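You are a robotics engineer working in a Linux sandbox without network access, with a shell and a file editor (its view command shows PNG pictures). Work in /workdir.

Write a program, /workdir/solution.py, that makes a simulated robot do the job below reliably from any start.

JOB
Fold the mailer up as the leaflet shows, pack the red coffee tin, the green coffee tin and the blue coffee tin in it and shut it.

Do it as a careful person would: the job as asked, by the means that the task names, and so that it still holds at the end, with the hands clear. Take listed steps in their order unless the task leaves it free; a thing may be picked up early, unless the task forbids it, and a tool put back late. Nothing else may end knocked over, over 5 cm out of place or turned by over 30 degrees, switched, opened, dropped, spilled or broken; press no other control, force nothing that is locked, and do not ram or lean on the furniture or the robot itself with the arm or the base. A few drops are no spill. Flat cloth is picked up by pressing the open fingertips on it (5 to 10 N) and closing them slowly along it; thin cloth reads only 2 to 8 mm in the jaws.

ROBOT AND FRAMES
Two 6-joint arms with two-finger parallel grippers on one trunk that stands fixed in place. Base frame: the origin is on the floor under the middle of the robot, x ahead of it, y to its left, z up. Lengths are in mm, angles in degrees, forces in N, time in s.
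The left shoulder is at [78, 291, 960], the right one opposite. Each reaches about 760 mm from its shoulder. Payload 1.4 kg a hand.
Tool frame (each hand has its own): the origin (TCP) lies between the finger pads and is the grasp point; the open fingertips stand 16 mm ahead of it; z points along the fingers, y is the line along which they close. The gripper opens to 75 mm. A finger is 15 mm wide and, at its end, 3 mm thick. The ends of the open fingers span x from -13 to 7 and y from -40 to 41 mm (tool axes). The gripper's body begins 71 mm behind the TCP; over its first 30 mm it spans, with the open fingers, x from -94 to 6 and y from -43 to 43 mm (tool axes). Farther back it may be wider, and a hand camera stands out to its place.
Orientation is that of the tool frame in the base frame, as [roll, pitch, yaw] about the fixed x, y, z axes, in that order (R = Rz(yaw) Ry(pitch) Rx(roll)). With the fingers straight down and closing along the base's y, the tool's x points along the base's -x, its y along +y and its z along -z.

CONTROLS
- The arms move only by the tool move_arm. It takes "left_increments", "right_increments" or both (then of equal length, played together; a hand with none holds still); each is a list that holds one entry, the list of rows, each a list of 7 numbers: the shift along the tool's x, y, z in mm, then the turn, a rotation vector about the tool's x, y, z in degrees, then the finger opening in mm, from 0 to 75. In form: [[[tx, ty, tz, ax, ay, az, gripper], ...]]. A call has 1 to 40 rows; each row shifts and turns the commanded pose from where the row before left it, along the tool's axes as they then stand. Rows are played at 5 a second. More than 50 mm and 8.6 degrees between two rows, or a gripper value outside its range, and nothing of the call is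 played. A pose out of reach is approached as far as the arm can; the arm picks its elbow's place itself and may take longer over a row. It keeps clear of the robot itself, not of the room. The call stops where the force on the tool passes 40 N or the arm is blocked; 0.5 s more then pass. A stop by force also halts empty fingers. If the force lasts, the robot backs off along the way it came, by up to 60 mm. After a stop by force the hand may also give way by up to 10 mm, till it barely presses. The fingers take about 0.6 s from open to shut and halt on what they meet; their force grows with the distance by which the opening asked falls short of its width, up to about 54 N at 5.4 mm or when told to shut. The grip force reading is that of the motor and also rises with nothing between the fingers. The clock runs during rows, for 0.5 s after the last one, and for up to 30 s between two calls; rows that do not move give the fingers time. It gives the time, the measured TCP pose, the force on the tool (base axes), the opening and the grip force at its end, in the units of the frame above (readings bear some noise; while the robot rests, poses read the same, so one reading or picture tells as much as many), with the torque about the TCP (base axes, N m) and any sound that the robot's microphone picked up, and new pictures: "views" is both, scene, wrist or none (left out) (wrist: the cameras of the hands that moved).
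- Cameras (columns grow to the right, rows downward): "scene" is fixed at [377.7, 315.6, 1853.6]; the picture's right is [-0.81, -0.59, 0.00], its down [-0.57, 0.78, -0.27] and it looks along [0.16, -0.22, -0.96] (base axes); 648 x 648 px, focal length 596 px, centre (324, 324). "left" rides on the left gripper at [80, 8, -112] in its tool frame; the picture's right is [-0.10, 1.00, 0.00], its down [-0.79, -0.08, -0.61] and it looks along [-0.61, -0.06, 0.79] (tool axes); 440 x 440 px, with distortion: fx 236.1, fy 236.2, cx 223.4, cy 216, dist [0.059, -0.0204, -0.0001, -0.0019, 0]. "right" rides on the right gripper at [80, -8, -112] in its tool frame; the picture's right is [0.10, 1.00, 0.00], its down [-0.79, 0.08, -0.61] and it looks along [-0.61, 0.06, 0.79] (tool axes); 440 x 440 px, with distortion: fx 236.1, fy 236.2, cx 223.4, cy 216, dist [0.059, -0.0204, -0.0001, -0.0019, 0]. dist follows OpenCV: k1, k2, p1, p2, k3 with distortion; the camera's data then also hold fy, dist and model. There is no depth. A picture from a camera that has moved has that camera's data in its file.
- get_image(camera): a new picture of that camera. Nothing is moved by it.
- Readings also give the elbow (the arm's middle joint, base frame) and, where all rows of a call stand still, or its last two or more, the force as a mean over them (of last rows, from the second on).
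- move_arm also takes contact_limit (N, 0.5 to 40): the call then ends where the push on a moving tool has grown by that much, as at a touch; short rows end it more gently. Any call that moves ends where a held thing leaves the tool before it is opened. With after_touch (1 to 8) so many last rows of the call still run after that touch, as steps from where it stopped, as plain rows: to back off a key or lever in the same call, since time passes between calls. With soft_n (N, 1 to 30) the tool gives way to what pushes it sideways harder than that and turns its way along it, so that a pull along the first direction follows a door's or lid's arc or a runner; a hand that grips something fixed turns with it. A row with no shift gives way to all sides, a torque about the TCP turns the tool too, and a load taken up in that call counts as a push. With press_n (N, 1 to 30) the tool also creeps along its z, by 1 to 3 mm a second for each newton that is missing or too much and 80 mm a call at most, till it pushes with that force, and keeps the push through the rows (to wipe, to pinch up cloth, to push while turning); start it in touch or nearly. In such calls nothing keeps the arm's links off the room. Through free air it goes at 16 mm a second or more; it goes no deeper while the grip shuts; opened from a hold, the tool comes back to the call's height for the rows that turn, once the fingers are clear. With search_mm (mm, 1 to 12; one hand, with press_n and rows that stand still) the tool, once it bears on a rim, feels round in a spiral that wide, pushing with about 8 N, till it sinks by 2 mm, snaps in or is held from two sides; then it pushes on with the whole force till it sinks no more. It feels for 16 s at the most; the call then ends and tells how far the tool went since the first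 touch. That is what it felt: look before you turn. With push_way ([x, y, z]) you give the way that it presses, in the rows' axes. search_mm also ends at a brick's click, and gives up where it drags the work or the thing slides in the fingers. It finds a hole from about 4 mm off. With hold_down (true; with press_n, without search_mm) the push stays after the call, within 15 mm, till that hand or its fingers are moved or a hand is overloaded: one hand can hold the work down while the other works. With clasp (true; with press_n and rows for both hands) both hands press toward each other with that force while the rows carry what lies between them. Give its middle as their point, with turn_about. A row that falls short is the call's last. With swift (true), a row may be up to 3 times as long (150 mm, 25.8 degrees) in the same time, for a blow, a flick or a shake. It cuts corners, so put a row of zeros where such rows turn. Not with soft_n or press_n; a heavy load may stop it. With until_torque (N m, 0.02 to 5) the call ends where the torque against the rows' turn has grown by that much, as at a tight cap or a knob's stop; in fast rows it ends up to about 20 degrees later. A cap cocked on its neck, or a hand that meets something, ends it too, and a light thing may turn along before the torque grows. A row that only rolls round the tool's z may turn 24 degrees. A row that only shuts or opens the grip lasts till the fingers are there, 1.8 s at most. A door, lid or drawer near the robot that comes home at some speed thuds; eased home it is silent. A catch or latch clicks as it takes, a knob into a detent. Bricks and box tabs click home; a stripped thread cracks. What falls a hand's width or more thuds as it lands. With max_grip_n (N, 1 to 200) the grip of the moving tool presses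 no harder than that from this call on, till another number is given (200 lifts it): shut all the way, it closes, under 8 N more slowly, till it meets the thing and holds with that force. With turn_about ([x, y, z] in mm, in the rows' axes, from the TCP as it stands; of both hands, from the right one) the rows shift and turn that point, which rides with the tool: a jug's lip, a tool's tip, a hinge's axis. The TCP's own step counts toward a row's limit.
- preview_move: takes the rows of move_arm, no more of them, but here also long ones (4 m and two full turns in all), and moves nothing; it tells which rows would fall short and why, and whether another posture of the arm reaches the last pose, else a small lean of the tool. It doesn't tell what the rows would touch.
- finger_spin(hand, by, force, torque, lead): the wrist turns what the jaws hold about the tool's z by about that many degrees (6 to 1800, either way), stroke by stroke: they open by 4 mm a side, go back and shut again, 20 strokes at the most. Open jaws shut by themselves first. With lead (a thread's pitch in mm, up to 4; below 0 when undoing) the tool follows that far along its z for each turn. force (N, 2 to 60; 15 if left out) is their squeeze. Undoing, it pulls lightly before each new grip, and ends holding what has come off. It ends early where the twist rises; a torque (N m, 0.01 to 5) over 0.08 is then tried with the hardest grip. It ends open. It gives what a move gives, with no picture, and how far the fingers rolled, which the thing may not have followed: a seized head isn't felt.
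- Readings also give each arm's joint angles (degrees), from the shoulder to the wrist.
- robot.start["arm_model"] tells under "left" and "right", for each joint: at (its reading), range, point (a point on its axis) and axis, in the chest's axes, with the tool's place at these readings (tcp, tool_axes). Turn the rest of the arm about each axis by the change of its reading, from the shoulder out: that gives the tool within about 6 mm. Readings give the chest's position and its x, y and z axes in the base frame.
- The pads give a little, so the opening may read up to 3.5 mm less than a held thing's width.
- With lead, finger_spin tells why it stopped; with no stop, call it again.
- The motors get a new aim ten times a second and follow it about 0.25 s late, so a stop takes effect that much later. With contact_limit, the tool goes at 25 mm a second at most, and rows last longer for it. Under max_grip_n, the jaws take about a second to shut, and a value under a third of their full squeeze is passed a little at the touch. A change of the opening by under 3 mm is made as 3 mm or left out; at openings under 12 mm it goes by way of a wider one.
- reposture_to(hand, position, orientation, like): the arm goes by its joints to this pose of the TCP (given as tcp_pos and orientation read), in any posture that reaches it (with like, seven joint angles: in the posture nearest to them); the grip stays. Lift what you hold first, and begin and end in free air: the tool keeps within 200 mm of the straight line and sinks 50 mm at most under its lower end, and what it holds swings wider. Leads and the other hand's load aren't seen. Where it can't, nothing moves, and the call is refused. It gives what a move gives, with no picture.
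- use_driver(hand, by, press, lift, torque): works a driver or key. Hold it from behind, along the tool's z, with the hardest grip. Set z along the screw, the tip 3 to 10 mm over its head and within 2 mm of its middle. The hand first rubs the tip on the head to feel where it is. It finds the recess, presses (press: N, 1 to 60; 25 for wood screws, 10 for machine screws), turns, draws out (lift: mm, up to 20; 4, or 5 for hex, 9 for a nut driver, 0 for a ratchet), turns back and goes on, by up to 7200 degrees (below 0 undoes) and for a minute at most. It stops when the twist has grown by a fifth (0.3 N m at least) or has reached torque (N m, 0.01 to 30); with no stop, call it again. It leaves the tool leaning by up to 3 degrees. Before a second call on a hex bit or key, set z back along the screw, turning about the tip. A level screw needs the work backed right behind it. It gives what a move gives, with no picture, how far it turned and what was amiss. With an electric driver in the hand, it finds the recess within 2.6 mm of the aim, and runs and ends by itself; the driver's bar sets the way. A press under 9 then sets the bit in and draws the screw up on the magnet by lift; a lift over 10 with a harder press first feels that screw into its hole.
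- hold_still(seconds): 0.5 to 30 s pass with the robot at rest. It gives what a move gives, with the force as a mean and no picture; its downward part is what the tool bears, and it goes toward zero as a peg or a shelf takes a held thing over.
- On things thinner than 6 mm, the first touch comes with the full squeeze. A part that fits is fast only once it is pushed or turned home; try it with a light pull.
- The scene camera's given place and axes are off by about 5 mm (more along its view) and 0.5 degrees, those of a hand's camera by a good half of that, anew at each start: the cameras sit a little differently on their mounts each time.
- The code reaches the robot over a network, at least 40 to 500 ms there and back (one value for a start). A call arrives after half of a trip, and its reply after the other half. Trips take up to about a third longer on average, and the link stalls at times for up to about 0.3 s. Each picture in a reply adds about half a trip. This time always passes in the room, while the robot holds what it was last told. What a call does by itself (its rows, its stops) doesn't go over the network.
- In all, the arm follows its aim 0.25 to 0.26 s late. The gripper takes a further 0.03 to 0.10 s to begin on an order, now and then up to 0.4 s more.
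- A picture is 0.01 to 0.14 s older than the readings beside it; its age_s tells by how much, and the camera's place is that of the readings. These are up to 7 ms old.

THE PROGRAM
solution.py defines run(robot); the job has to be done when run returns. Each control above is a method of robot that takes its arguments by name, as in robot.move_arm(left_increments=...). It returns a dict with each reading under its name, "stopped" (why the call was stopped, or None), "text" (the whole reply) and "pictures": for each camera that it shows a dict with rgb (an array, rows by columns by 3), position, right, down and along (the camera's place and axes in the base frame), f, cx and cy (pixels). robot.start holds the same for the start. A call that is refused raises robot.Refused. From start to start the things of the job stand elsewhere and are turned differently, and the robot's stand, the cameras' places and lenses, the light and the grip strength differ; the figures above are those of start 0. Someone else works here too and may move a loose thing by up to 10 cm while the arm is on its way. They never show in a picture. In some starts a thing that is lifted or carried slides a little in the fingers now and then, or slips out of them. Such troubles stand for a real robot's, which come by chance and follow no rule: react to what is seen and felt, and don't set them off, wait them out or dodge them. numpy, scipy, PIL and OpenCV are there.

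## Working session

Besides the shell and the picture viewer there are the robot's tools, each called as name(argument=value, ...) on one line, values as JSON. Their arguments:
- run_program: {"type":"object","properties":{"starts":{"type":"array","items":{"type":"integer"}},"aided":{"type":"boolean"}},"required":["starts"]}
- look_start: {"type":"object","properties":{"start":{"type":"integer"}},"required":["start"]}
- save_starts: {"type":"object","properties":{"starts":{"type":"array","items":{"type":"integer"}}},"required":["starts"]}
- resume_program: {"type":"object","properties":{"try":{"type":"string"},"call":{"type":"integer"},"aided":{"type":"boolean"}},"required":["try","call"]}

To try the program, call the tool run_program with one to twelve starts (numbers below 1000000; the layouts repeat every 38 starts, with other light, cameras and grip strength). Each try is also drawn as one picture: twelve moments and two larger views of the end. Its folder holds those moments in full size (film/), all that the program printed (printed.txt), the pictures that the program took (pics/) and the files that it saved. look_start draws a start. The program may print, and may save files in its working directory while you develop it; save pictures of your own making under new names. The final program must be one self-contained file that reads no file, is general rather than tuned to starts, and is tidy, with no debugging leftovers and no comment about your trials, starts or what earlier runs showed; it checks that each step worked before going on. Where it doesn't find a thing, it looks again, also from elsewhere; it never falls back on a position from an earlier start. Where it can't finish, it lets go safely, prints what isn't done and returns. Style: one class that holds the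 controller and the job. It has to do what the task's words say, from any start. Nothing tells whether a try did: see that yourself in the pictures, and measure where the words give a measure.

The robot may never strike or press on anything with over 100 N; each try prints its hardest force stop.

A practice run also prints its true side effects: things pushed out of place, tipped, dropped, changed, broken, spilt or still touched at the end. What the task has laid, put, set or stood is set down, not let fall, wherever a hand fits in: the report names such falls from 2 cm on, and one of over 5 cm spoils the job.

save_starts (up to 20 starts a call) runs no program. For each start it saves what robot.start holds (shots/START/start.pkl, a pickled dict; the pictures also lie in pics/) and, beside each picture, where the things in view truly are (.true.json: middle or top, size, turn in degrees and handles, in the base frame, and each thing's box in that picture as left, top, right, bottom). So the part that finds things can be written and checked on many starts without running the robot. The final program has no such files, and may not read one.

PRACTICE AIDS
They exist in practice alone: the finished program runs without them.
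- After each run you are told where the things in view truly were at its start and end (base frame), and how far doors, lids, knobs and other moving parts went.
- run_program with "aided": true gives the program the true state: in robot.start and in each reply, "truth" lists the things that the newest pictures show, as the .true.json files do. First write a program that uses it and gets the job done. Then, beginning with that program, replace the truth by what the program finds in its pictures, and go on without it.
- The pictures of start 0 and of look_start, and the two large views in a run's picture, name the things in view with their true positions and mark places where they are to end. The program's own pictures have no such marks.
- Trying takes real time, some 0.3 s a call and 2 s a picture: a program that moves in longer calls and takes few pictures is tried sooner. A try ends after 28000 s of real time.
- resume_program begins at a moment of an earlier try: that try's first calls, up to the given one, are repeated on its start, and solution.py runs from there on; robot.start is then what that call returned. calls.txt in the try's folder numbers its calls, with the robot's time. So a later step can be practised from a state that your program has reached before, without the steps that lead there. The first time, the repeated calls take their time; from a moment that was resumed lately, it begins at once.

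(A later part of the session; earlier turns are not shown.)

View /workdir/w/leaf.png

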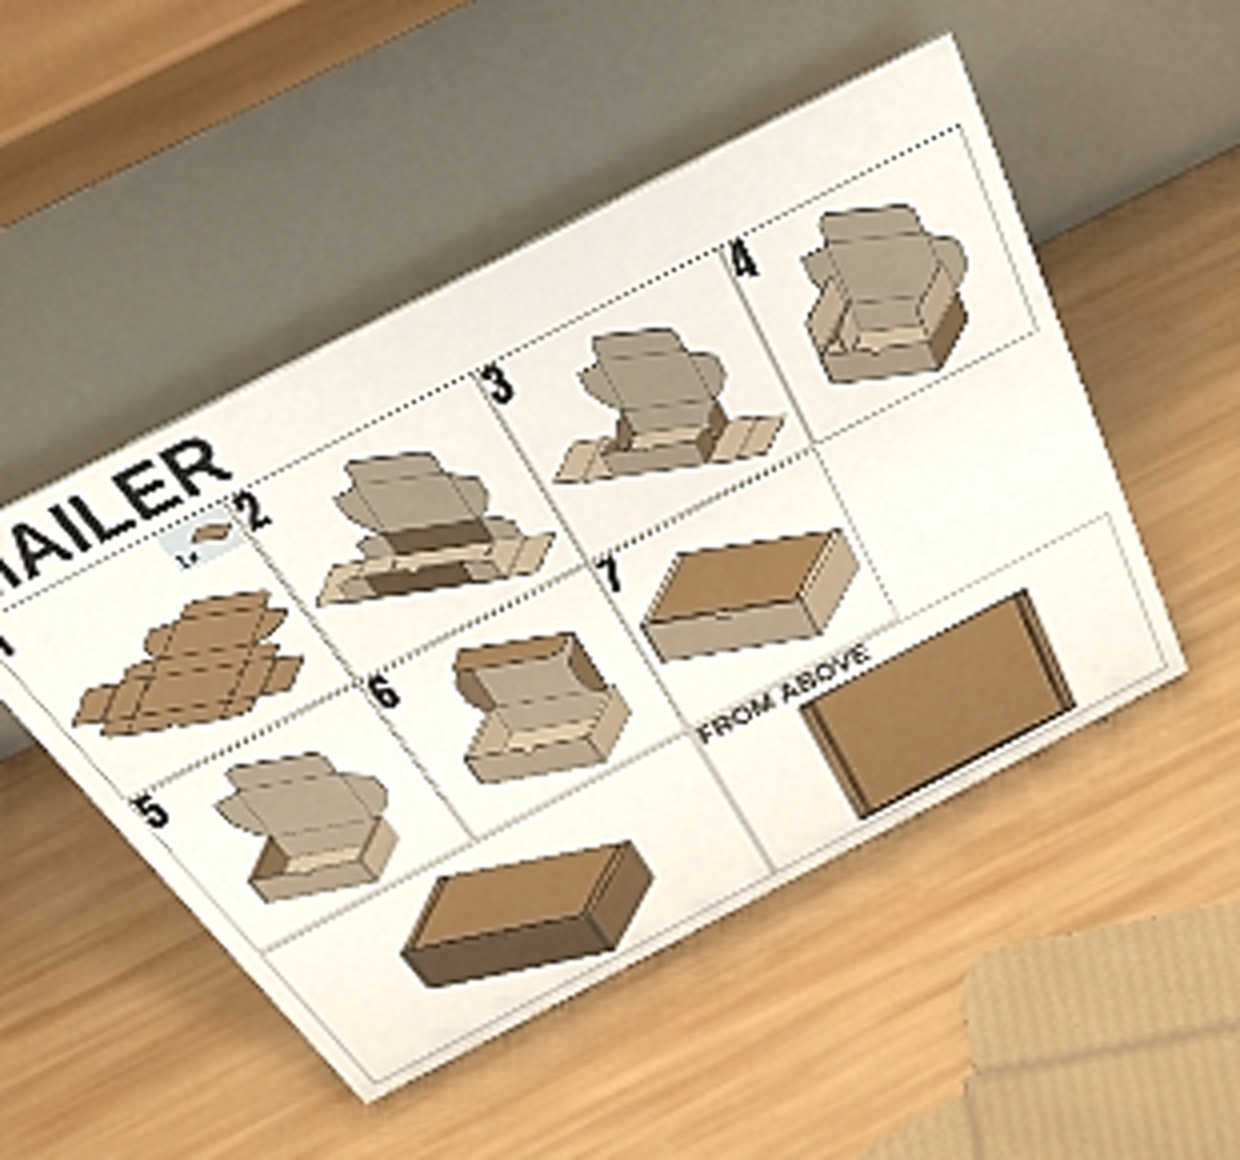

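```bash
cd /workdir; cat > w/geo.py <<'E'
import pickle,cv2,numpy as np,json,collections
acc=collections.defaultdict(lambda: collections.defaultdict(list))
for s in range(38):
    th={}
    for c in ['scene','left','right']:
        j=json.load(open(f'shots/{s}/pics/000_{c}.true.json'))
        for t in j['things']: th[t['name']]=t
    m=th['mailer']; c=np.array(m['centre']); 
    a=np.radians(m['yaw'])
    if 'mailer lid' in th and 'mailer front wall' in th:
        v=np.array(th['mailer lid']['centre'])-th['mailer front wall']['centre']; a=np.arctan2(v[1],v[0])-np.pi/2
    R=np.array([[np.cos(a),-np.sin(a),0],[np.sin(a),np.cos(a),0],[0,0,1]])
    for n,t in th.items():
        if n.startswith('mailer'):
            for k in ['centre','pivot','top']:
                if k in t: acc[n][k].append(R.T@(np.array(t[k])-c))
            if 'handles' in t: acc[n]['h'].append(R.T@(np.array(t['handles'][0])-c))
            if 'axis' in t: acc[n]['axis'].append(R.T@np.array(t['axis']))
            if 'shut_open' in t: acc[n]['so'].append(t['shut_open'])
            if 'now' in t: acc[n]['now'].append([t['now']])
    if s==4: print(th['sample board'])
for n in sorted(acc):
    print(n,{k:(np.round(np.mean(v,0),1).tolist(),len(v)) for k,v in acc[n].items()})
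E
python3 w/geo.py
python3 -c "
import pickle,cv2,numpy as np
ims=[]
for s in [12,18,19,22,17,28,30,34]:
    d=pickle.load(open(f'shots/{s}/start.pkl','rb'))
    im=d['pictures']['scene']['rgb'][:,:,::-1].copy()
    im=cv2.resize(im,(480,480),interpolation=cv2.INTER_AREA)
    cv2.putText(im,str(s),(5,30),0,1,(0,255,255),2)
    ims.append(im)
cv2.imwrite('w/ovx.png',np.vstack([np.hstack(ims[r*4:r*4+4]) for r in range(2)]))
"
```

```text
{'name': 'sample board', 'centre': [471.0, -273.0, 745.0], 'size': [110.0, 290.0, 10.0], 'yaw': -86.0, 'tilt': 0, 'foot_top_z': [740.0, 750.0], 'box': [160, 103, 234, 250]}
mailer {'centre': ([0.0, 0.0, 0.0], 38)}
mailer back wall {'centre': ([-0.0, 98.2, 0.0], 38), 'pivot': ([-0.1, 66.5, 0.0], 38), 'axis': ([1.0, -0.0, 0.0], 38), 'so': ([90.0, 0.0], 38), 'now': ([0.0], 38)}
mailer front wall {'centre': ([-0.2, -97.7, 0.0], 38), 'pivot': ([-0.2, -66.5, 0.0], 38), 'axis': ([-1.0, 0.0, 0.0], 38), 'so': ([90.0, 0.0], 38), 'now': ([0.0], 38)}
mailer inside {'top': ([-0.1, 4.0, 2.0], 38)}
mailer left back ear {'centre': ([-134.8, 96.8, 0.0], 18), 'pivot': ([-105.1, 98.8, 0.0], 18), 'h': ([-159.5, 93.0, 0.0], 18), 'axis': ([0.0, 1.0, 0.0], 18), 'so': ([90.0, 0.0], 18), 'now': ([0.0], 18)}
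mailer left front ear {'centre': ([-135.1, -96.5, 0.0], 35), 'pivot': ([-105.1, -98.6, 0.0], 35), 'h': ([-159.7, -92.6, 0.0], 35), 'axis': ([0.0, 1.0, 0.0], 35), 'so': ([90.0, 0.0], 35), 'now': ([0.0], 35)}
mailer left inner wall {'centre': ([-209.3, 0.4, 0.0], 7), 'pivot': ([-178.4, 0.4, 0.0], 7), 'h': ([-232.6, 0.3, 0.0], 7), 'axis': ([0.0, 1.0, 0.0], 7), 'so': ([90.0, 0.0], 7), 'now': ([0.0], 7)}
mailer left outer wall {'centre': ([-140.0, 0.2, 0.0], 36), 'pivot': ([-108.4, 0.2, 0.0], 36), 'axis': ([0.0, 1.0, 0.0], 36), 'so': ([90.0, 0.0], 36), 'now': ([0.0], 36)}
mailer left wall top {'centre': ([-175.1, 0.3, 0.0], 26), 'pivot': ([-171.5, 0.3, 0.0], 26), 'axis': ([0.0, 1.0, 0.0], 26), 'so': ([90.0, 0.0], 26), 'now': ([0.0], 26)}
mailer lid {'centre': ([0.0, 194.5, 0.0], 9), 'pivot': ([0.2, 129.4, 0.0], 9), 'axis': ([1.0, -0.0, 0.0], 9), 'so': ([90.0, 0.0], 9), 'now': ([0.0], 9)}
mailer right back ear {'centre': ([134.8, 96.7, 0.0], 34), 'pivot': ([104.9, 98.6, 0.0], 34), 'h': ([159.4, 92.7, 0.0], 34), 'axis': ([-0.0, -1.0, 0.0], 34), 'so': ([90.0, 0.0], 34), 'now': ([0.0], 34)}
mailer right front ear {'centre': ([134.6, -96.8, 0.0], 37), 'pivot': ([104.7, -98.8, 0.0], 37), 'h': ([159.2, -93.0, 0.0], 37), 'axis': ([-0.0, -1.0, 0.0], 37), 'so': ([90.0, 0.0], 37), 'now': ([0.0], 37)}
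mailer right inner wall {'centre': ([209.1, -0.2, 0.0], 36), 'pivot': ([178.0, -0.3, 0.0], 36), 'h': ([232.3, -0.3, 0.0], 36), 'axis': ([-0.0, -1.0, 0.0], 36), 'so': ([90.0, 0.0], 36), 'now': ([0.0], 36)}
mailer right lid wing {'centre': ([120.6, 195.9, 0.0], 12), 'pivot': ([97.2, 193.0, 0.0], 12), 'h': ([143.1, 210.5, 0.0], 12), 'axis': ([-0.0, -1.0, 0.0], 12), 'so': ([90.0, 0.0], 12), 'now': ([0.0], 12)}
mailer right outer wall {'centre': ([139.9, -0.2, 0.0], 38), 'pivot': ([108.2, -0.1, 0.0], 38), 'axis': ([-0.0, -1.0, 0.0], 38), 'so': ([90.0, 0.0], 38), 'now': ([0.0], 38)}
mailer right wall top {'centre': ([174.7, -0.1, 0.0], 37), 'pivot': ([171.2, -0.2, 0.0], 37), 'axis': ([-0.0, -1.0, 0.0], 37), 'so': ([90.0, 0.0], 37), 'now': ([0.0], 37)}
```

View /workdir/w/ovx.png

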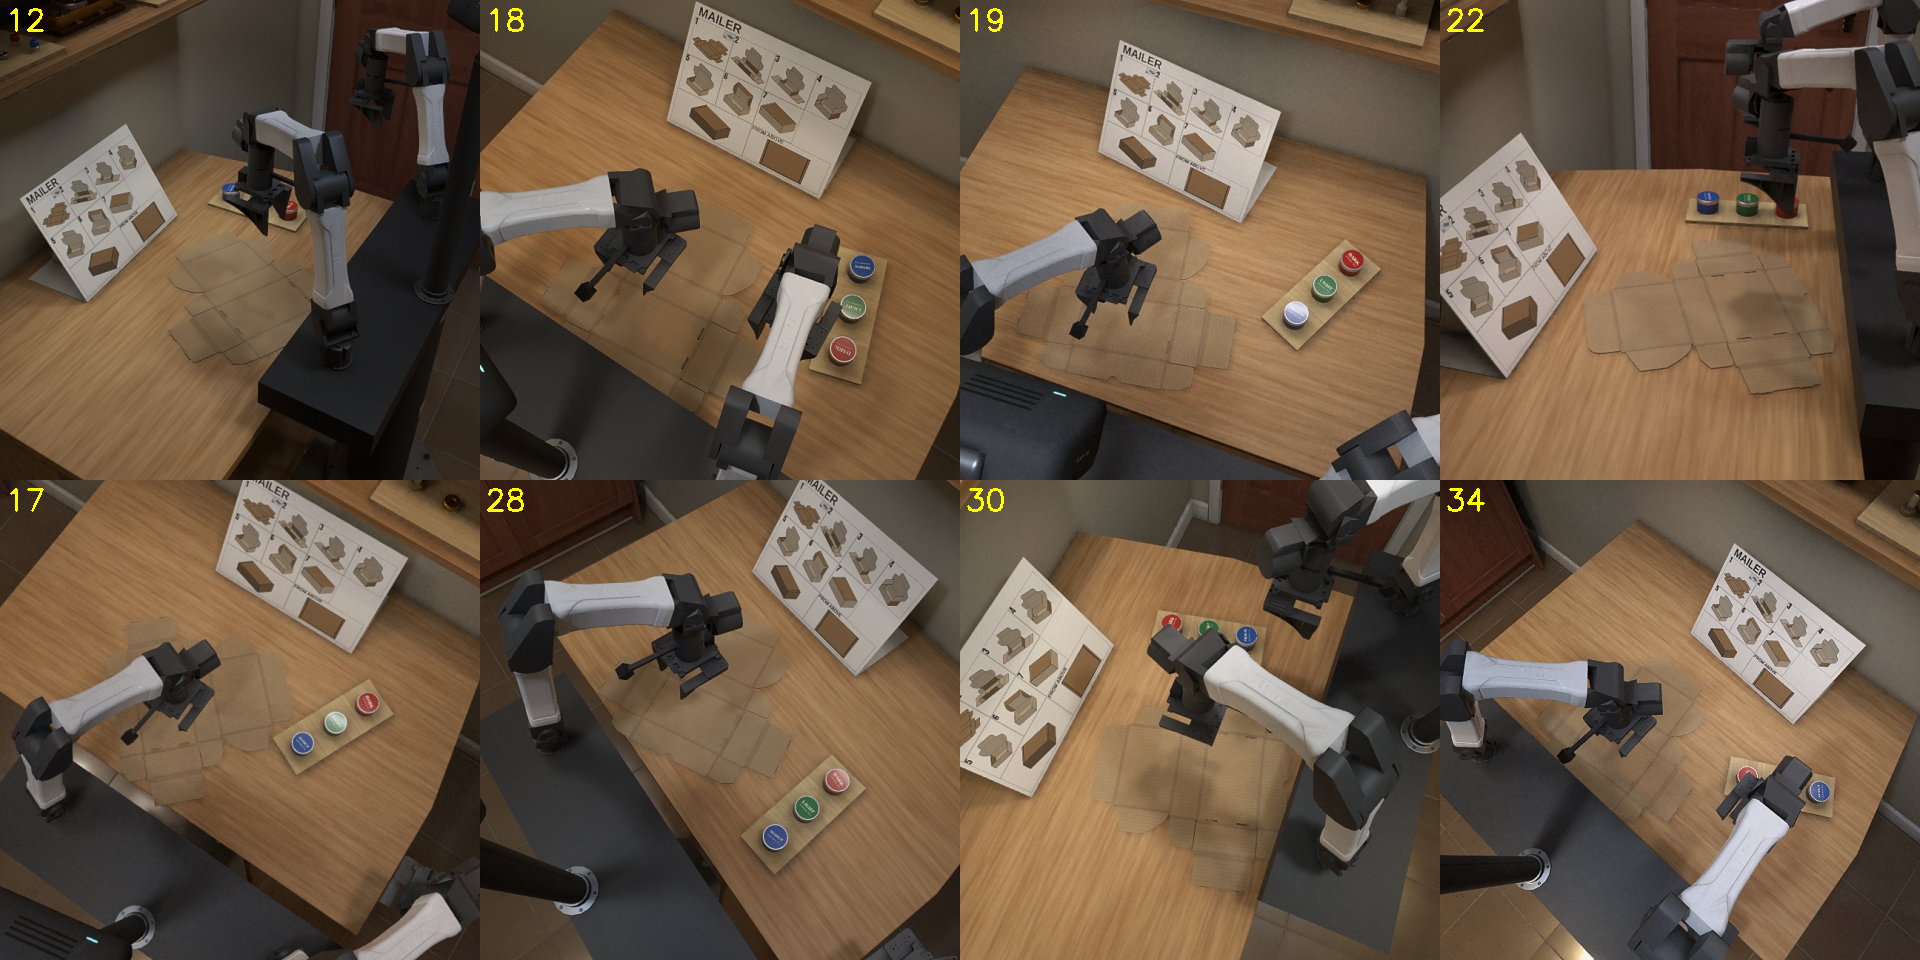

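```bash
cd /workdir; which gcc g++ cc; python3 -c "
import numpy,scipy,cv2,sys;print(sys.version,numpy.__version__,scipy.__version__,cv2.__version__)
try:
    import matplotlib; print('mpl')
except Exception as e: print(e)"
cat > w/kin.py <<'E'
import numpy as np
from scipy.spatial.transform import Rotation as Rot
def T_of(p,R):
    T=np.eye(4);T[:3,:3]=R;T[:3,3]=p;return T
def ik(hand,T):
    """joint angles q1,q2,q3,q4,q5(-90),q6 or None"""
    R=T[:3,:3];p=T[:3,3]
    W=p-166.5*R[:,2]-44*R[:,0]
    b=np.array([60,300 if hand=='left' else -300,960.])
    d=W-b; az=np.arctan2(d[1],d[0]); er=np.array([np.cos(az),np.sin(az),0]); et=np.array([-er[1],er[0],0])
    z=R[:,2]; q5=np.arcsin(np.clip(z@et,-1,1)); pit=np.arctan2(z@er,z[2])%(2*np.pi)
    d4=er*np.sin(pit)+np.array([0,0,1])*np.cos(pit)
    J4=d-73.9*d4; r=J4@er-20; h=J4[2]; L=np.hypot(r,h)
    c=(L*L-264**2-252.2**2)/(2*264*252.2)
    e=np.arccos(np.clip(c,-1,1)); q2=np.arctan2(r,h)-np.arctan2(252.2*np.sin(e),264+252.2*np.cos(e)); q3=e+np.radians(13.77)
    q4=pit-q2-q3
    x0=np.cross(et,d4); y0=np.cross(z,x0)
    q6=np.arctan2(R[:,0]@y0,R[:,0]@x0)
    return np.degrees([az,q2,q3,q4,q5,q6]),L
def margin(hand,T):
    q,L=ik(hand,T)
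    return min(516-L,(88-abs(q[3]))*3,(88-abs(q[4]))*3,(118-abs(q[5]))*3,(118-q[1])*3,(175-q[2])*3)
if __name__=='__main__':
    import pickle
    for s in range(0,38,6):
        d=pickle.load(open(f'shots/{s}/start.pkl','rb'))
        for h in ['left','right']:
            T=T_of(d[h+'_tcp_pos'],Rot.from_euler('xyz',d[h+'_orientation'],degrees=True).as_matrix())
            print(s,h,d[h+'_tcp_pos'],d[h+'_orientation'],np.round(ik(h,T)[0],1),d[h+'_joint angles'])
E
python3 w/kin.py
```

```text
3.13.15 (main, Aug  5 2026, 12:25:43) [GCC 15.3.0] 2.3.5 1.16.1 4.12.0
No module named 'matplotlib'
0 left [298.6, 150.5, 1011.6] [180.0, 0.1, 179.9] [-27.9  10.8  85.6  83.6   0.  -27.8] [27.9, 10.8, 0.0, 85.5, 83.6, 90.1, 27.8]
0 right [345.5, -501.7, 952.3] [-179.4, -0.1, 179.8] [-31.2  25.4  79.7  74.7  -0.6 -31. ] [-31.2, 25.4, 0.0, 79.7, 74.7, 90.6, -31.1]
6 left [316.6, 108.0, 952.8] [179.9, 0.2, 179.9] [-32.7  18.7  88.9  72.3   0.2 -32.6] [32.6, 18.7, 0.0, 88.9, 72.3, 90.2, 32.5]
6 right [280.9, -180.2, 1026.5] [179.7, 0.0, -179.9] [24.2  4.8 89.  86.1  0.3 24.1] [24.2, 4.8, 0.0, 89.1, 86.0, 89.8, 24.1]
12 left [316.5, 106.6, 982.8] [-179.9, 0.0, 179.9] [-32.7  18.9  81.9  79.2  -0.1 -32.6] [32.7, 18.8, 0.0, 81.9, 79.3, 89.9, 32.6]
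12 right [303.4, -554.6, 953.8] [-179.5, -0.1, 179.9] [-41.4  24.8  80.2  74.7  -0.4 -41.3] [-41.4, 24.8, 0.0, 80.2, 74.7, 90.4, -41.3]
18 left [271.4, 40.4, 1002.2] [-179.8, 0.3, 179.9] [-45.5  20.6  75.   84.    0.1 -45.4] [45.5, 20.6, 0.0, 75.0, 84.0, 90.1, 45.4]
18 right [318.4, -233.9, 996.7] [179.7, 0.1, -179.9] [12.2  8.1 92.1 79.7  0.3 12.1] [12.2, 8.1, 0.0, 92.1, 79.7, 89.8, 12.2]
24 left [312.2, 117.6, 953.0] [-179.8, 0.0, 179.8] [-31.6  16.7  91.4  71.7  -0.2 -31.4] [31.6, 16.8, 0.0, 91.5, 71.7, 89.8, 31.3]
24 right [258.5, -468.2, 981.4] [-179.4, 0.0, 179.8] [-34.5   4.7  99.4  75.6  -0.5 -34.3] [-34.5, 4.6, 0.0, 99.4, 75.6, 90.4, -34.4]
30 left [355.3, 169.8, 953.3] [180.0, -0.3, 179.9] [-21.   20.6  86.3  73.4  -0.1 -20.9] [21.0, 20.6, 0.0, 86.4, 73.3, 89.9, 20.8]
30 right [258.5, -85.3, 1020.6] [-179.9, -0.3, -179.9] [41.5 12.4 81.6 86.3  0.1 41.4] [41.5, 12.4, 0.0, 81.6, 86.3, 89.9, 41.4]
36 left [336.9, 207.2, 952.6] [-180.0, 0.2, -180.0] [-16.2  13.6  95.5  70.7   0.1 -16.2] [16.2, 13.7, 0.0, 95.4, 70.7, 90.1, 16.1]
36 right [286.4, -424.0, 1003.1] [-179.6, 0.1, 179.8] [-24.5   5.5  93.6  80.7  -0.3 -24.3] [-24.5, 5.4, 0.0, 93.7, 80.7, 90.3, -24.3]which: no gcc in (/usr/local/sbin:/usr/local/bin:/usr/sbin:/usr/bin:/sbin:/bin)
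which: no g++ in (/usr/local/sbin:/usr/local/bin:/usr/sbin:/usr/bin:/sbin:/bin)
which: no cc in (/usr/local/sbin:/usr/local/bin:/usr/sbin:/usr/bin:/sbin:/bin)
```

```bash
cd /workdir; cat > w/base0.py <<'E'
import numpy as np, cv2, pickle, json
from scipy.spatial.transform import Rotation as Rot
np.set_printoptions(precision=1,suppress=True,linewidth=200)
def T_of(p,R):
    T=np.eye(4);T[:3,:3]=R;T[:3,3]=p;return T
def unit(v):
    v=np.array(v,float);return v/np.linalg.norm(v)
def axes(z,x):
    z=unit(z);x=np.array(x,float);x=unit(x-z*(x@z));return np.column_stack([x,np.cross(z,x),z])
class B:
    def __init__(s,robot):
        s.r=robot; s.last=robot.start
        s.cmd={h:s.read(h) for h in('left','right')}
        s.grip={h:75. for h in('left','right')}
        s.log=[]
    def read(s,h):
        return T_of(s.last[h+'_tcp_pos'],Rot.from_euler('xyz',s.last[h+'_orientation'],degrees=True).as_matrix())
    def go(s,step=35,ang=7,hold=0,tag='',**kw):
        tg={h:kw.pop(h) for h in('left','right') if h in kw}
        for h in tg:
            if h+'_g' in kw: s.grip[h]=kw.pop(h+'_g')
        n=1
        for h,T in tg.items():
            n=max(n,np.linalg.norm(T[:3,3]-s.cmd[h][:3,3])/step,np.degrees(Rot.from_matrix(s.cmd[h][:3,:3].T@T[:3,:3]).magnitude())/ang)
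        n=int(np.ceil(n))
        for h,T in tg.items():
            A=s.cmd[h]; rv=Rot.from_matrix(A[:3,:3].T@T[:3,:3]).as_rotvec(); dp=(T[:3,3]-A[:3,3])/n
            rows=[]
            for i in range(n):
                R=A[:3,:3]@Rot.from_rotvec(rv*i/n).as_matrix()
                rows.append([*map(float,R.T@dp),*map(float,np.degrees(rv/n)),float(s.grip[h])])
            rows+=[[0,0,0,0,0,0,float(s.grip[h])]]*hold
            kw[h+'_increments']=[rows]; s.cmd[h]=T
        s.last=s.r.move_arm(**kw); s.log.append((tag,dict(s.cmd),s.last))
        for h in tg:
            M=s.read(h)
            print(tag,h,'t',s.last['time_s'],'cmd',s.cmd[h][:3,3],'err',M[:3,3]-s.cmd[h][:3,3],np.degrees(Rot.from_matrix(M[:3,:3]@s.cmd[h][:3,:3].T).as_rotvec()),'F',s.last[h+'_contact_force'],'w',s.last[h+'_grip_width'],s.last['stopped'])
        return s.last
E
cat w/base0.py - > solution.py <<'E'
def run(robot):
    b=B(robot)
    D=axes([0,0,-1],[-1,0,0])
    for i in range(2): b.go(left=b.cmd['left'],tag='zero')
    print(b.last['text'])
    b.go(left=T_of([300,450,950],D),right=T_of([300,-450,950],D),views='scene',tag='park')
    for i in range(3): b.go(left=b.cmd['left'],tag='zero')
    b.go(left=T_of([380,110,980],D),views='wrist',tag='look')
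    print(b.last['text'])
    b.go(left=T_of([380,200,900],D),views='wrist',tag='look')
    b.go(left=T_of([520,110,900],D),views='wrist',tag='look')
    b.go(left=T_of([380,20,880],D),views='wrist',tag='look')
    # left camera looks at the right gripper
    b.go(left=T_of([380,150,880],axes([0,-0.7,-0.7],[0,1,0])),tag='pre')
    b.go(right=T_of([380,-30,850],D),tag='pre')
    b.go(left=T_of([380,90,880],axes([0,-0.85,-0.5],[0,1,0])),views='wrist',tag='g')
    b.go(left=T_of([380,60,830],axes([0,-0.85,-0.5],[0,1,0])),views='wrist',tag='g')
    b.go(right=T_of([380,-30,850],axes([0,0,-1],[0,-1,0])),tag='pre')
    b.go(left=b.cmd['left'],views='wrist',tag='g')
    b.go(right=b.cmd['right'],right_g=0,hold=4,left=b.cmd['left'],left_g=75,views='both',tag='g')
    pickle.dump(b.log,open('log.pkl','wb'))
E
```

```text
(no output)
```

run_program(starts=[13], aided=true)

```text
start 13: the program ran to its end; ended at 31 s after 17 calls; force stops 0; side effects: none; picture: runs/003_start13/film.png
truly, at the start (base frame, mm): mailer middle [360.0, 104.0, 741.0], turned -84.0 degrees; coffee tin middle [503.0, -294.0, 768.0], turned -121.0 degrees; mailer inside top [364.0, 105.0, 743.0], turned -84.0 degrees; coffee tin middle [416.0, -258.0, 768.0], turned -112.0 degrees; coffee tin middle [328.0, -222.0, 768.0], turned -103.0 degrees; mailer front wall middle [263.0, 95.0, 741.0], turned to 0.0 degrees (shut 90.0, open 0.0); sample board middle [416.0, -258.0, 745.0], turned -112.0 degrees; mailer right front ear middle [278.0, -39.0, 741.0], turned to -0.0 degrees (shut 90.0, open 0.0); mailer right inner wall middle [381.0, -104.0, 741.0], turned to 0.0 degrees (shut 90.0, open 0.0); mailer right outer wall middle [374.0, -35.0, 741.0], turned to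 0.0 degrees (shut 90.0, open 0.0); mailer right wall top middle [378.0, -70.0, 741.0], turned to 0.0 degrees (shut 90.0, open 0.0); mailer left front ear middle [251.0, 229.0, 741.0], turned to -0.0 degrees (shut 90.0, open 0.0); mailer back wall middle [458.0, 114.0, 741.0], turned to -0.0 degrees (shut 90.0, open 0.0); mailer left outer wall middle [346.0, 244.0, 741.0], turned to 0.0 degrees (shut 90.0, open 0.0); mailer right back ear middle [470.0, -20.0, 741.0], turned to 0.0 degrees (shut 90.0, open 0.0); mailer left wall top middle [343.0, 278.0, 741.0], turned to 0.0 degrees (shut 90.0, open 0.0)
truly, at the end (base frame, mm): mailer middle [360.0, 104.0, 741.0], turned -84.0 degrees; coffee tin middle [503.0, -294.0, 768.0], turned -121.0 degrees; mailer inside top [364.0, 105.0, 743.0], turned -84.0 degrees; coffee tin middle [416.0, -258.0, 768.0], turned -112.0 degrees; coffee tin middle [328.0, -222.0, 768.0], turned -103.0 degrees; mailer right outer wall middle [374.0, -35.0, 741.0], turned to 0.0 degrees (shut 90.0, open 0.0); mailer right wall top middle [378.0, -70.0, 741.0], turned to 0.0 degrees (shut 90.0, open 0.0); mailer front wall middle [263.0, 95.0, 741.0], turned to 0.0 degrees (shut 90.0, open 0.0); mailer right inner wall middle [381.0, -104.0, 741.0], turned to 0.0 degrees (shut 90.0, open 0.0); mailer right back ear middle [470.0, -20.0, 741.0], turned to 0.0 degrees (shut 90.0, open 0.0); mailer right front ear middle [278.0, -39.0, 741.0], turned to -0.0 degrees (shut 90.0, open 0.0); mailer back wall middle [458.0, 114.0, 741.0], turned to -0.0 degrees (shut 90.0, open 0.0); mailer left outer wall middle [346.0, 244.0, 741.0], turned to 0.0 degrees (shut 90.0, open 0.0); mailer left front ear middle [251.0, 229.0, 741.0], turned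 to -0.0 degrees (shut 90.0, open 0.0); mailer left wall top middle [343.0, 278.0, 741.0], turned to 0.0 degrees (shut 90.0, open 0.0); mailer left back ear middle [443.0, 248.0, 741.0], turned to 0.0 degrees (shut 90.0, open 0.0)
truly, parts that move: mailer front wall turns from 90 (shut) to 0 (open) degrees: 0 at the start, 0 to 0 on the way, 0 at the end; mailer right front ear turns from 90 (shut) to 0 (open) degrees: -0 at the start, -0 to -0 on the way, -0 at the end; mailer right inner wall turns from 90 (shut) to 0 (open) degrees: 0 at the start, 0 to 0 on the way, 0 at the end; mailer right outer wall turns from 90 (shut) to 0 (open) degrees: 0 at the start, 0 to 0 on the way, 0 at the end; mailer right wall top turns from 90 (shut) to 0 (open) degrees: 0 at the start, 0 to 0 on the way, 0 at the end; mailer left front ear turns from 90 (shut) to 0 (open) degrees: -0 at the start, -0 to -0 on the way, -0 at the end; mailer back wall turns from 90 (shut) to 0 (open) degrees: -0 at the start, -0 to -0 on the way, -0 at the end; mailer left outer wall turns from 90 (shut) to 0 (open) degrees: 0 at the start, 0 to 0 on the way, 0 at the end
-1.8] w 75.0 None
park right t 4.7 cmd [ 300. -450.  950.] err [ 0.2  1.  -1.5] [-0.2  0.1 -0.1] F [-2.7, 2.7, -0.7] w 75.0 None
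zero left t 5.6 cmd [300. 450. 950.] err [-0.2  1.9  2.4] [ 0.4 -0.3  0. ] F [-1.2, -1.1, 0.0] w 75.0 None
zero left t 6.5 cmd [300. 450. 950.] err [-0.2  1.9  2.5] [ 0.4 -0.3  0. ] F [-0.6, -0.7, 0.5] w 75.0 None
zero left t 7.3 cmd [300. 450. 950.] err [-0.1  1.9  2.5] [ 0.4 -0.3  0. ] F [-1.8, -0.7, -0.6] w 75.0 None
look left t 10.1 cmd [380. 110. 980.] err [ 0.   0.2 -1.3] [-0.2  0.1  0.1] F [-1.9, 2.1, 0.2] w 75.0 None
time_s: 10.1
left_tcp_pos: [380.0, 110.2, 978.7]
left_orientation: [-179.8, -0.1, -179.9]
left_contact_force: [-1.9, 2.1, 0.2]
left_torque: [0.04, 0.04, 0.0]
left_grip_width: 75.0
left_grasp_force: 0.0
left_joint angles: [27.4, 32.2, 0.0, 63.4, 84.3, 89.8, 27.5]
left_elbow: [202.9, 225.9, 1183.0]
right_tcp_pos: [300.4, -449.2, 948.6]
right_orientation: [-179.7, 0.0, 179.8]
right_contact_force: [-2.3, 0.3, -0.2]
right_torque: [-0.02, 0.04, 0.0]
right_grip_width: 75.0
right_grasp_force: 0.0
right_joint angles: [-27.6, 11.0, 0.0, 99.6, 69.2, 90.3, -27.4]
right_elbow: [121.8, -333.0, 1219.1]
left joints allow a turn about the tool's z of: [150.0, -90.0]
chest position: [-0.0, 0.0, 960.0]
chest axes: [[1.0, 0.0, 0.0], [0.0, 1.0, 0.0], [0.0, 0.0, 1.0]]
look left t 11.6 cmd [380. 200. 900.] err [ 0.2 -0.2  0. ] [-0.   0.2  0.3] F [2.9, -1.7, 0.6] w 75.0 None
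look left t 13.2 cmd [520. 110. 900.] err [-35.9  23.6   0.6] [-0.2 -0.   0. ] F [6.6, -1.3, -0.1] w 75.0 None
look left t 15.0 cmd [380.  20. 880.] err [-36.5  24.9  -2.9] [-0.3  0.2  0. ] F [2.2, -3.0, 0.1] w 75.0 None
pre left t 18.8 cmd [380. 150. 880.] err [-36.6  23.7  -0.7] [ 0.  -0.2  0.2] F [-2.7, -0.9, -0.8] w 75.0 None
pre right t 22.1 cmd [380. -30. 850.] err [-1.5  2.4 -1.5] [0.4 0.1 0.1] F [-4.3, -2.3, -0.4] w 75.0 None
g left t 23.3 cmd [380.  90. 880.] err [-37.7  25.   -0.2] [ 0.2 -0.3  0.1] F [-1.2, -0.1, 1.0] w 75.0 None
g left t 24.4 cmd [380.  60. 830.] err [-37.3  25.8   1.8] [ 0.  -0.3  0. ] F [0.1, 0.5, 1.5] w 75.0 None
pre right t 27.7 cmd [380. -30. 850.] err [ 0.  -0.5 -1.6] [-0.2  0.1 -0.3] F [-1.9, -2.2, 0.7] w 75.0 None
g left t 28.6 cmd [380.  60. 830.] err [-37.5  25.8   1.7] [ 0.  -0.2 -0.1] F [-0.8, 0.2, 0.2] w 75.0 None
g left t 30.7 cmd [380.  60. 830.] err [-37.5  25.9   1.7] [ 0.  -0.2 -0.1] F [-0.6, 0.2, 0.9] w 75.0 None
g right t 30.7 cmd [380. -30. 850.] err [-0.2 -0.2 -1.2] [-0.2  0.1 -0.1] F [1.5, 1.0, -0.1] w 0.0 None
```

```bash
cd /workdir; ls runs runs/003_start13 runs/003_start13/pics; head -30 runs/003_start13/printed.txt; head -5 runs/003_start13/calls.txt | cut -c1-300
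cat > w/mont.py <<'E'
import sys,cv2,numpy as np,glob,os
def mont(files,out,cols=3,size=640):
    ims=[]
    for f in files:
        im=cv2.imread(f); s=size/max(im.shape[:2])
        im=cv2.resize(im,None,fx=s,fy=s,interpolation=cv2.INTER_CUBIC if s>1 else cv2.INTER_AREA)
        c=np.zeros((size,size,3),np.uint8); c[:im.shape[0],:im.shape[1]]=im[:size,:size]
        cv2.putText(c,os.path.basename(f)[:-4],(5,20),0,0.6,(0,255,255),2); ims.append(c)
    while len(ims)%cols: ims.append(ims[0]*0)
    cv2.imwrite(out,np.vstack([np.hstack(ims[i:i+cols]) for i in range(0,len(ims),cols)]))
if __name__=='__main__':
    mont(sys.argv[3:],'/workdir/w/m.png',int(sys.argv[1]),int(sys.argv[2]))
E
python3 w/mont.py 3 600 $(ls runs/003_start13/pics/*_left.png | tail -n 8)
```

```text
runs:
003_start13

runs/003_start13:
calls.txt
film
film.png
log.pkl
pics
printed.txt
solution.py

runs/003_start13/pics:
000_left.json
000_left.png
000_right.json
000_right.png
000_scene.json
000_scene.png
003_scene.json
003_scene.png
007_left.json
007_left.png
009_left.json
009_left.png
010_left.json
010_left.png
011_left.json
011_left.png
015_left.json
015_left.png
016_left.json
016_left.png
019_left.json
019_left.png
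020_left.json
020_left.png
020_right.json
020_right.png
020_scene.json
020_scene.png
zero left t 0.8 cmd [268.3  52.9 953.8] err [-0.1 -0.1  0. ] [0. 0. 0.] F [-0.1, -0.4, -0.7] w 75.0 None
zero left t 1.7 cmd [268.3  52.9 953.8] err [-0.1 -0.1  0. ] [0. 0. 0.] F [0.4, -0.8, 0.3] w 75.0 None
time_s: 1.7
left_tcp_pos: [268.2, 52.8, 953.8]
left_orientation: [-180.0, 0.2, 179.8]
left_contact_force: [0.4, -0.8, 0.3]
left_mean force: [-0.19, -0.18, -0.32]
left_torque: [0.02, -0.01, -0.02]
left_grip_width: 75.0
left_grasp_force: 0.0
left_joint angles: [44.5, 17.9, 0.0, 89.8, 72.2, 90.1, 44.2]
left_elbow: [132.1, 229.2, 1211.1]
right_tcp_pos: [331.5, -215.5, 953.7]
right_orientation: [179.8, 0.1, -179.9]
right_contact_force: [-0.2, 0.3, -0.3]
right_mean force: [0.07, 0.1, 0.27]
right_torque: [0.0, 0.02, 0.02]
right_grip_width: 75.0
right_grasp_force: 0.0
right_joint angles: [14.9, 11.9, 0.0, 97.3, 70.5, 89.8, 14.9]
right_elbow: [132.1, -281.0, 1218.0]
left joints allow a turn about the tool's z of: [170.0, -70.0]
chest position: [-0.0, 0.0, 960.0]
chest axes: [[1.0, 0.0, 0.0], [0.0, 1.0, 0.0], [0.0, 0.0, 1.0]]
park left t 4.7 cmd [300. 450. 950.] err [-0.3  1.8  2.4] [ 0.4 -0.2 -0.1] F [-3.6, -1.9, -1.8] w 75.0 None
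park right t 4.7 cmd [ 300. -450.  950.] err [ 0.2  1.  -1.5] [-0.2  0.1 -0.1] F [-2.7, 2.7, -0.7] w 75.0 None
zero left t 5.6 cmd [300. 450. 950.] err [-0.2  1.9  2.4] [ 0.4 -0.3  0. ] F [-1.2, -1.1, 0.0] w 75.0 None
zero left t 6.5 cmd [300. 450. 950.] err [-0.2  1.9  2.5] [ 0.4 -0.3  0. ] F [-0.6, -0.7, 0.5] w 75.0 None
zero left t 7.3 cmd [300. 450. 950.] err [-0.1  1.9  2.5] [ 0.4 -0.3  0. ] F [-1.8, -0.7, -0.6] w 75.0 None
look left t 10.1 cmd [380. 110. 980.] err [ 0.   0.2 -1.3] [-0.2  0.1  0.1] F [-1.9, 2.1, 0.2] w 75.0 None
1 0.8 s move_arm
2 1.7 s move_arm
3 4.7 s move_arm
4 5.6 s move_arm
5 6.5 s move_arm
```

View /workdir/w/m.png

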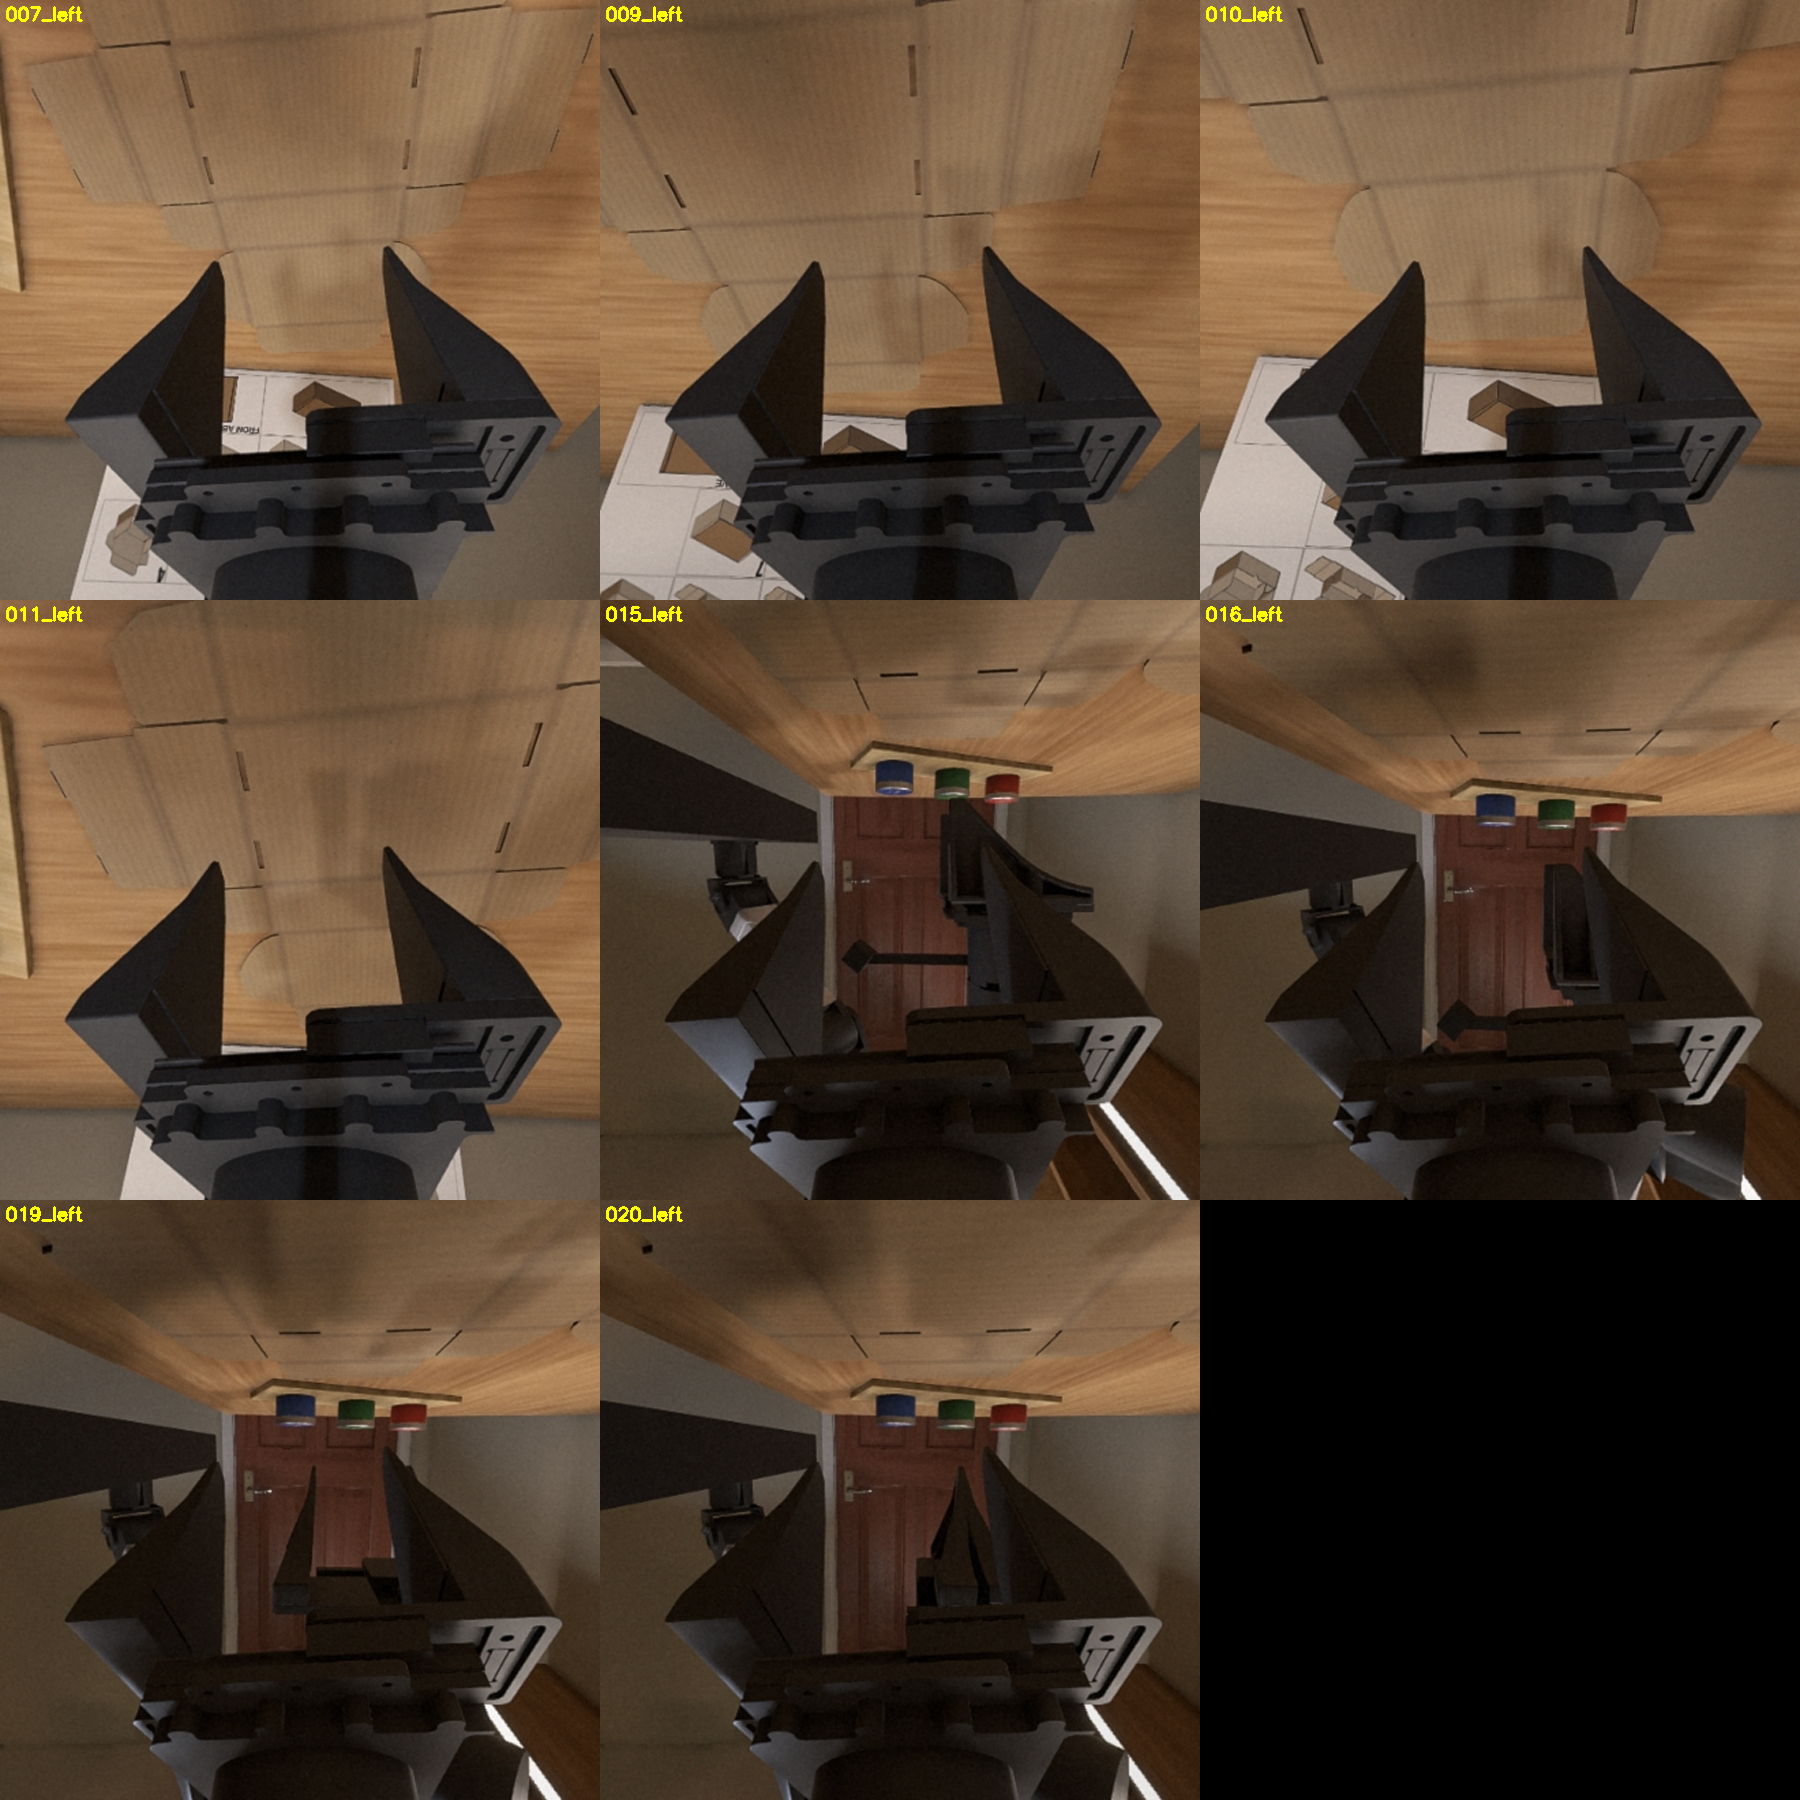

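```bash
cd /workdir; cat > w/rect.py <<'E'
import pickle,cv2,numpy as np,json
def proj(pic,P):
    d=P-pic['position']; c=np.stack([d@pic['right'],d@pic['down'],d@pic['along']],-1)
    x=c[...,0]/c[...,2]; y=c[...,1]/c[...,2]
    if 'dist' in pic:
        k1,k2,p1,p2,k3=pic['dist']; r2=x*x+y*y; g=1+k1*r2+k2*r2*r2+k3*r2**3
        x,y=x*g+2*p1*x*y+p2*(r2+2*x*x),y*g+p1*(r2+2*y*y)+2*p2*x*y
    return np.stack([pic['f']*x+pic['cx'],pic.get('fy',pic['f'])*y+pic['cy']],-1)
def rect(pic,c,yaw,s=2,ur=(-270,270),vr=(-160,350),z=743):
    a=np.radians(yaw); U,V=np.meshgrid(np.arange(ur[0],ur[1],1/s),np.arange(vr[1],vr[0],-1/s))
    P=np.stack([c[0]+U*np.cos(a)-V*np.sin(a),c[1]+U*np.sin(a)+V*np.cos(a),U*0+z],-1)
    q=proj(pic,P).astype(np.float32)-0.5
    return cv2.remap(pic['rgb'][:,:,::-1].copy(),q[...,0],q[...,1],cv2.INTER_CUBIC)
if __name__=='__main__':
    # average of all scene pictures, aligned by ECC
    ims=[]
    for s in range(38):
        d=pickle.load(open(f'shots/{s}/start.pkl','rb'))
        m=[t for t in json.load(open(f'shots/{s}/pics/000_scene.true.json'))['things'] if t['name']=='mailer'][0]
        ims.append(rect(d['pictures']['scene'],m['centre'],m['yaw']))
    log=pickle.load(open('runs/003_start13/log.pkl','rb'))
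    ref=rect(log[2][2]['pictures']['scene'],[360,104],-84)
    cv2.imwrite('w/r0.png',np.hstack([ref,ims[22]]))
E
python3 w/rect.py
```

```text
(no output)
```

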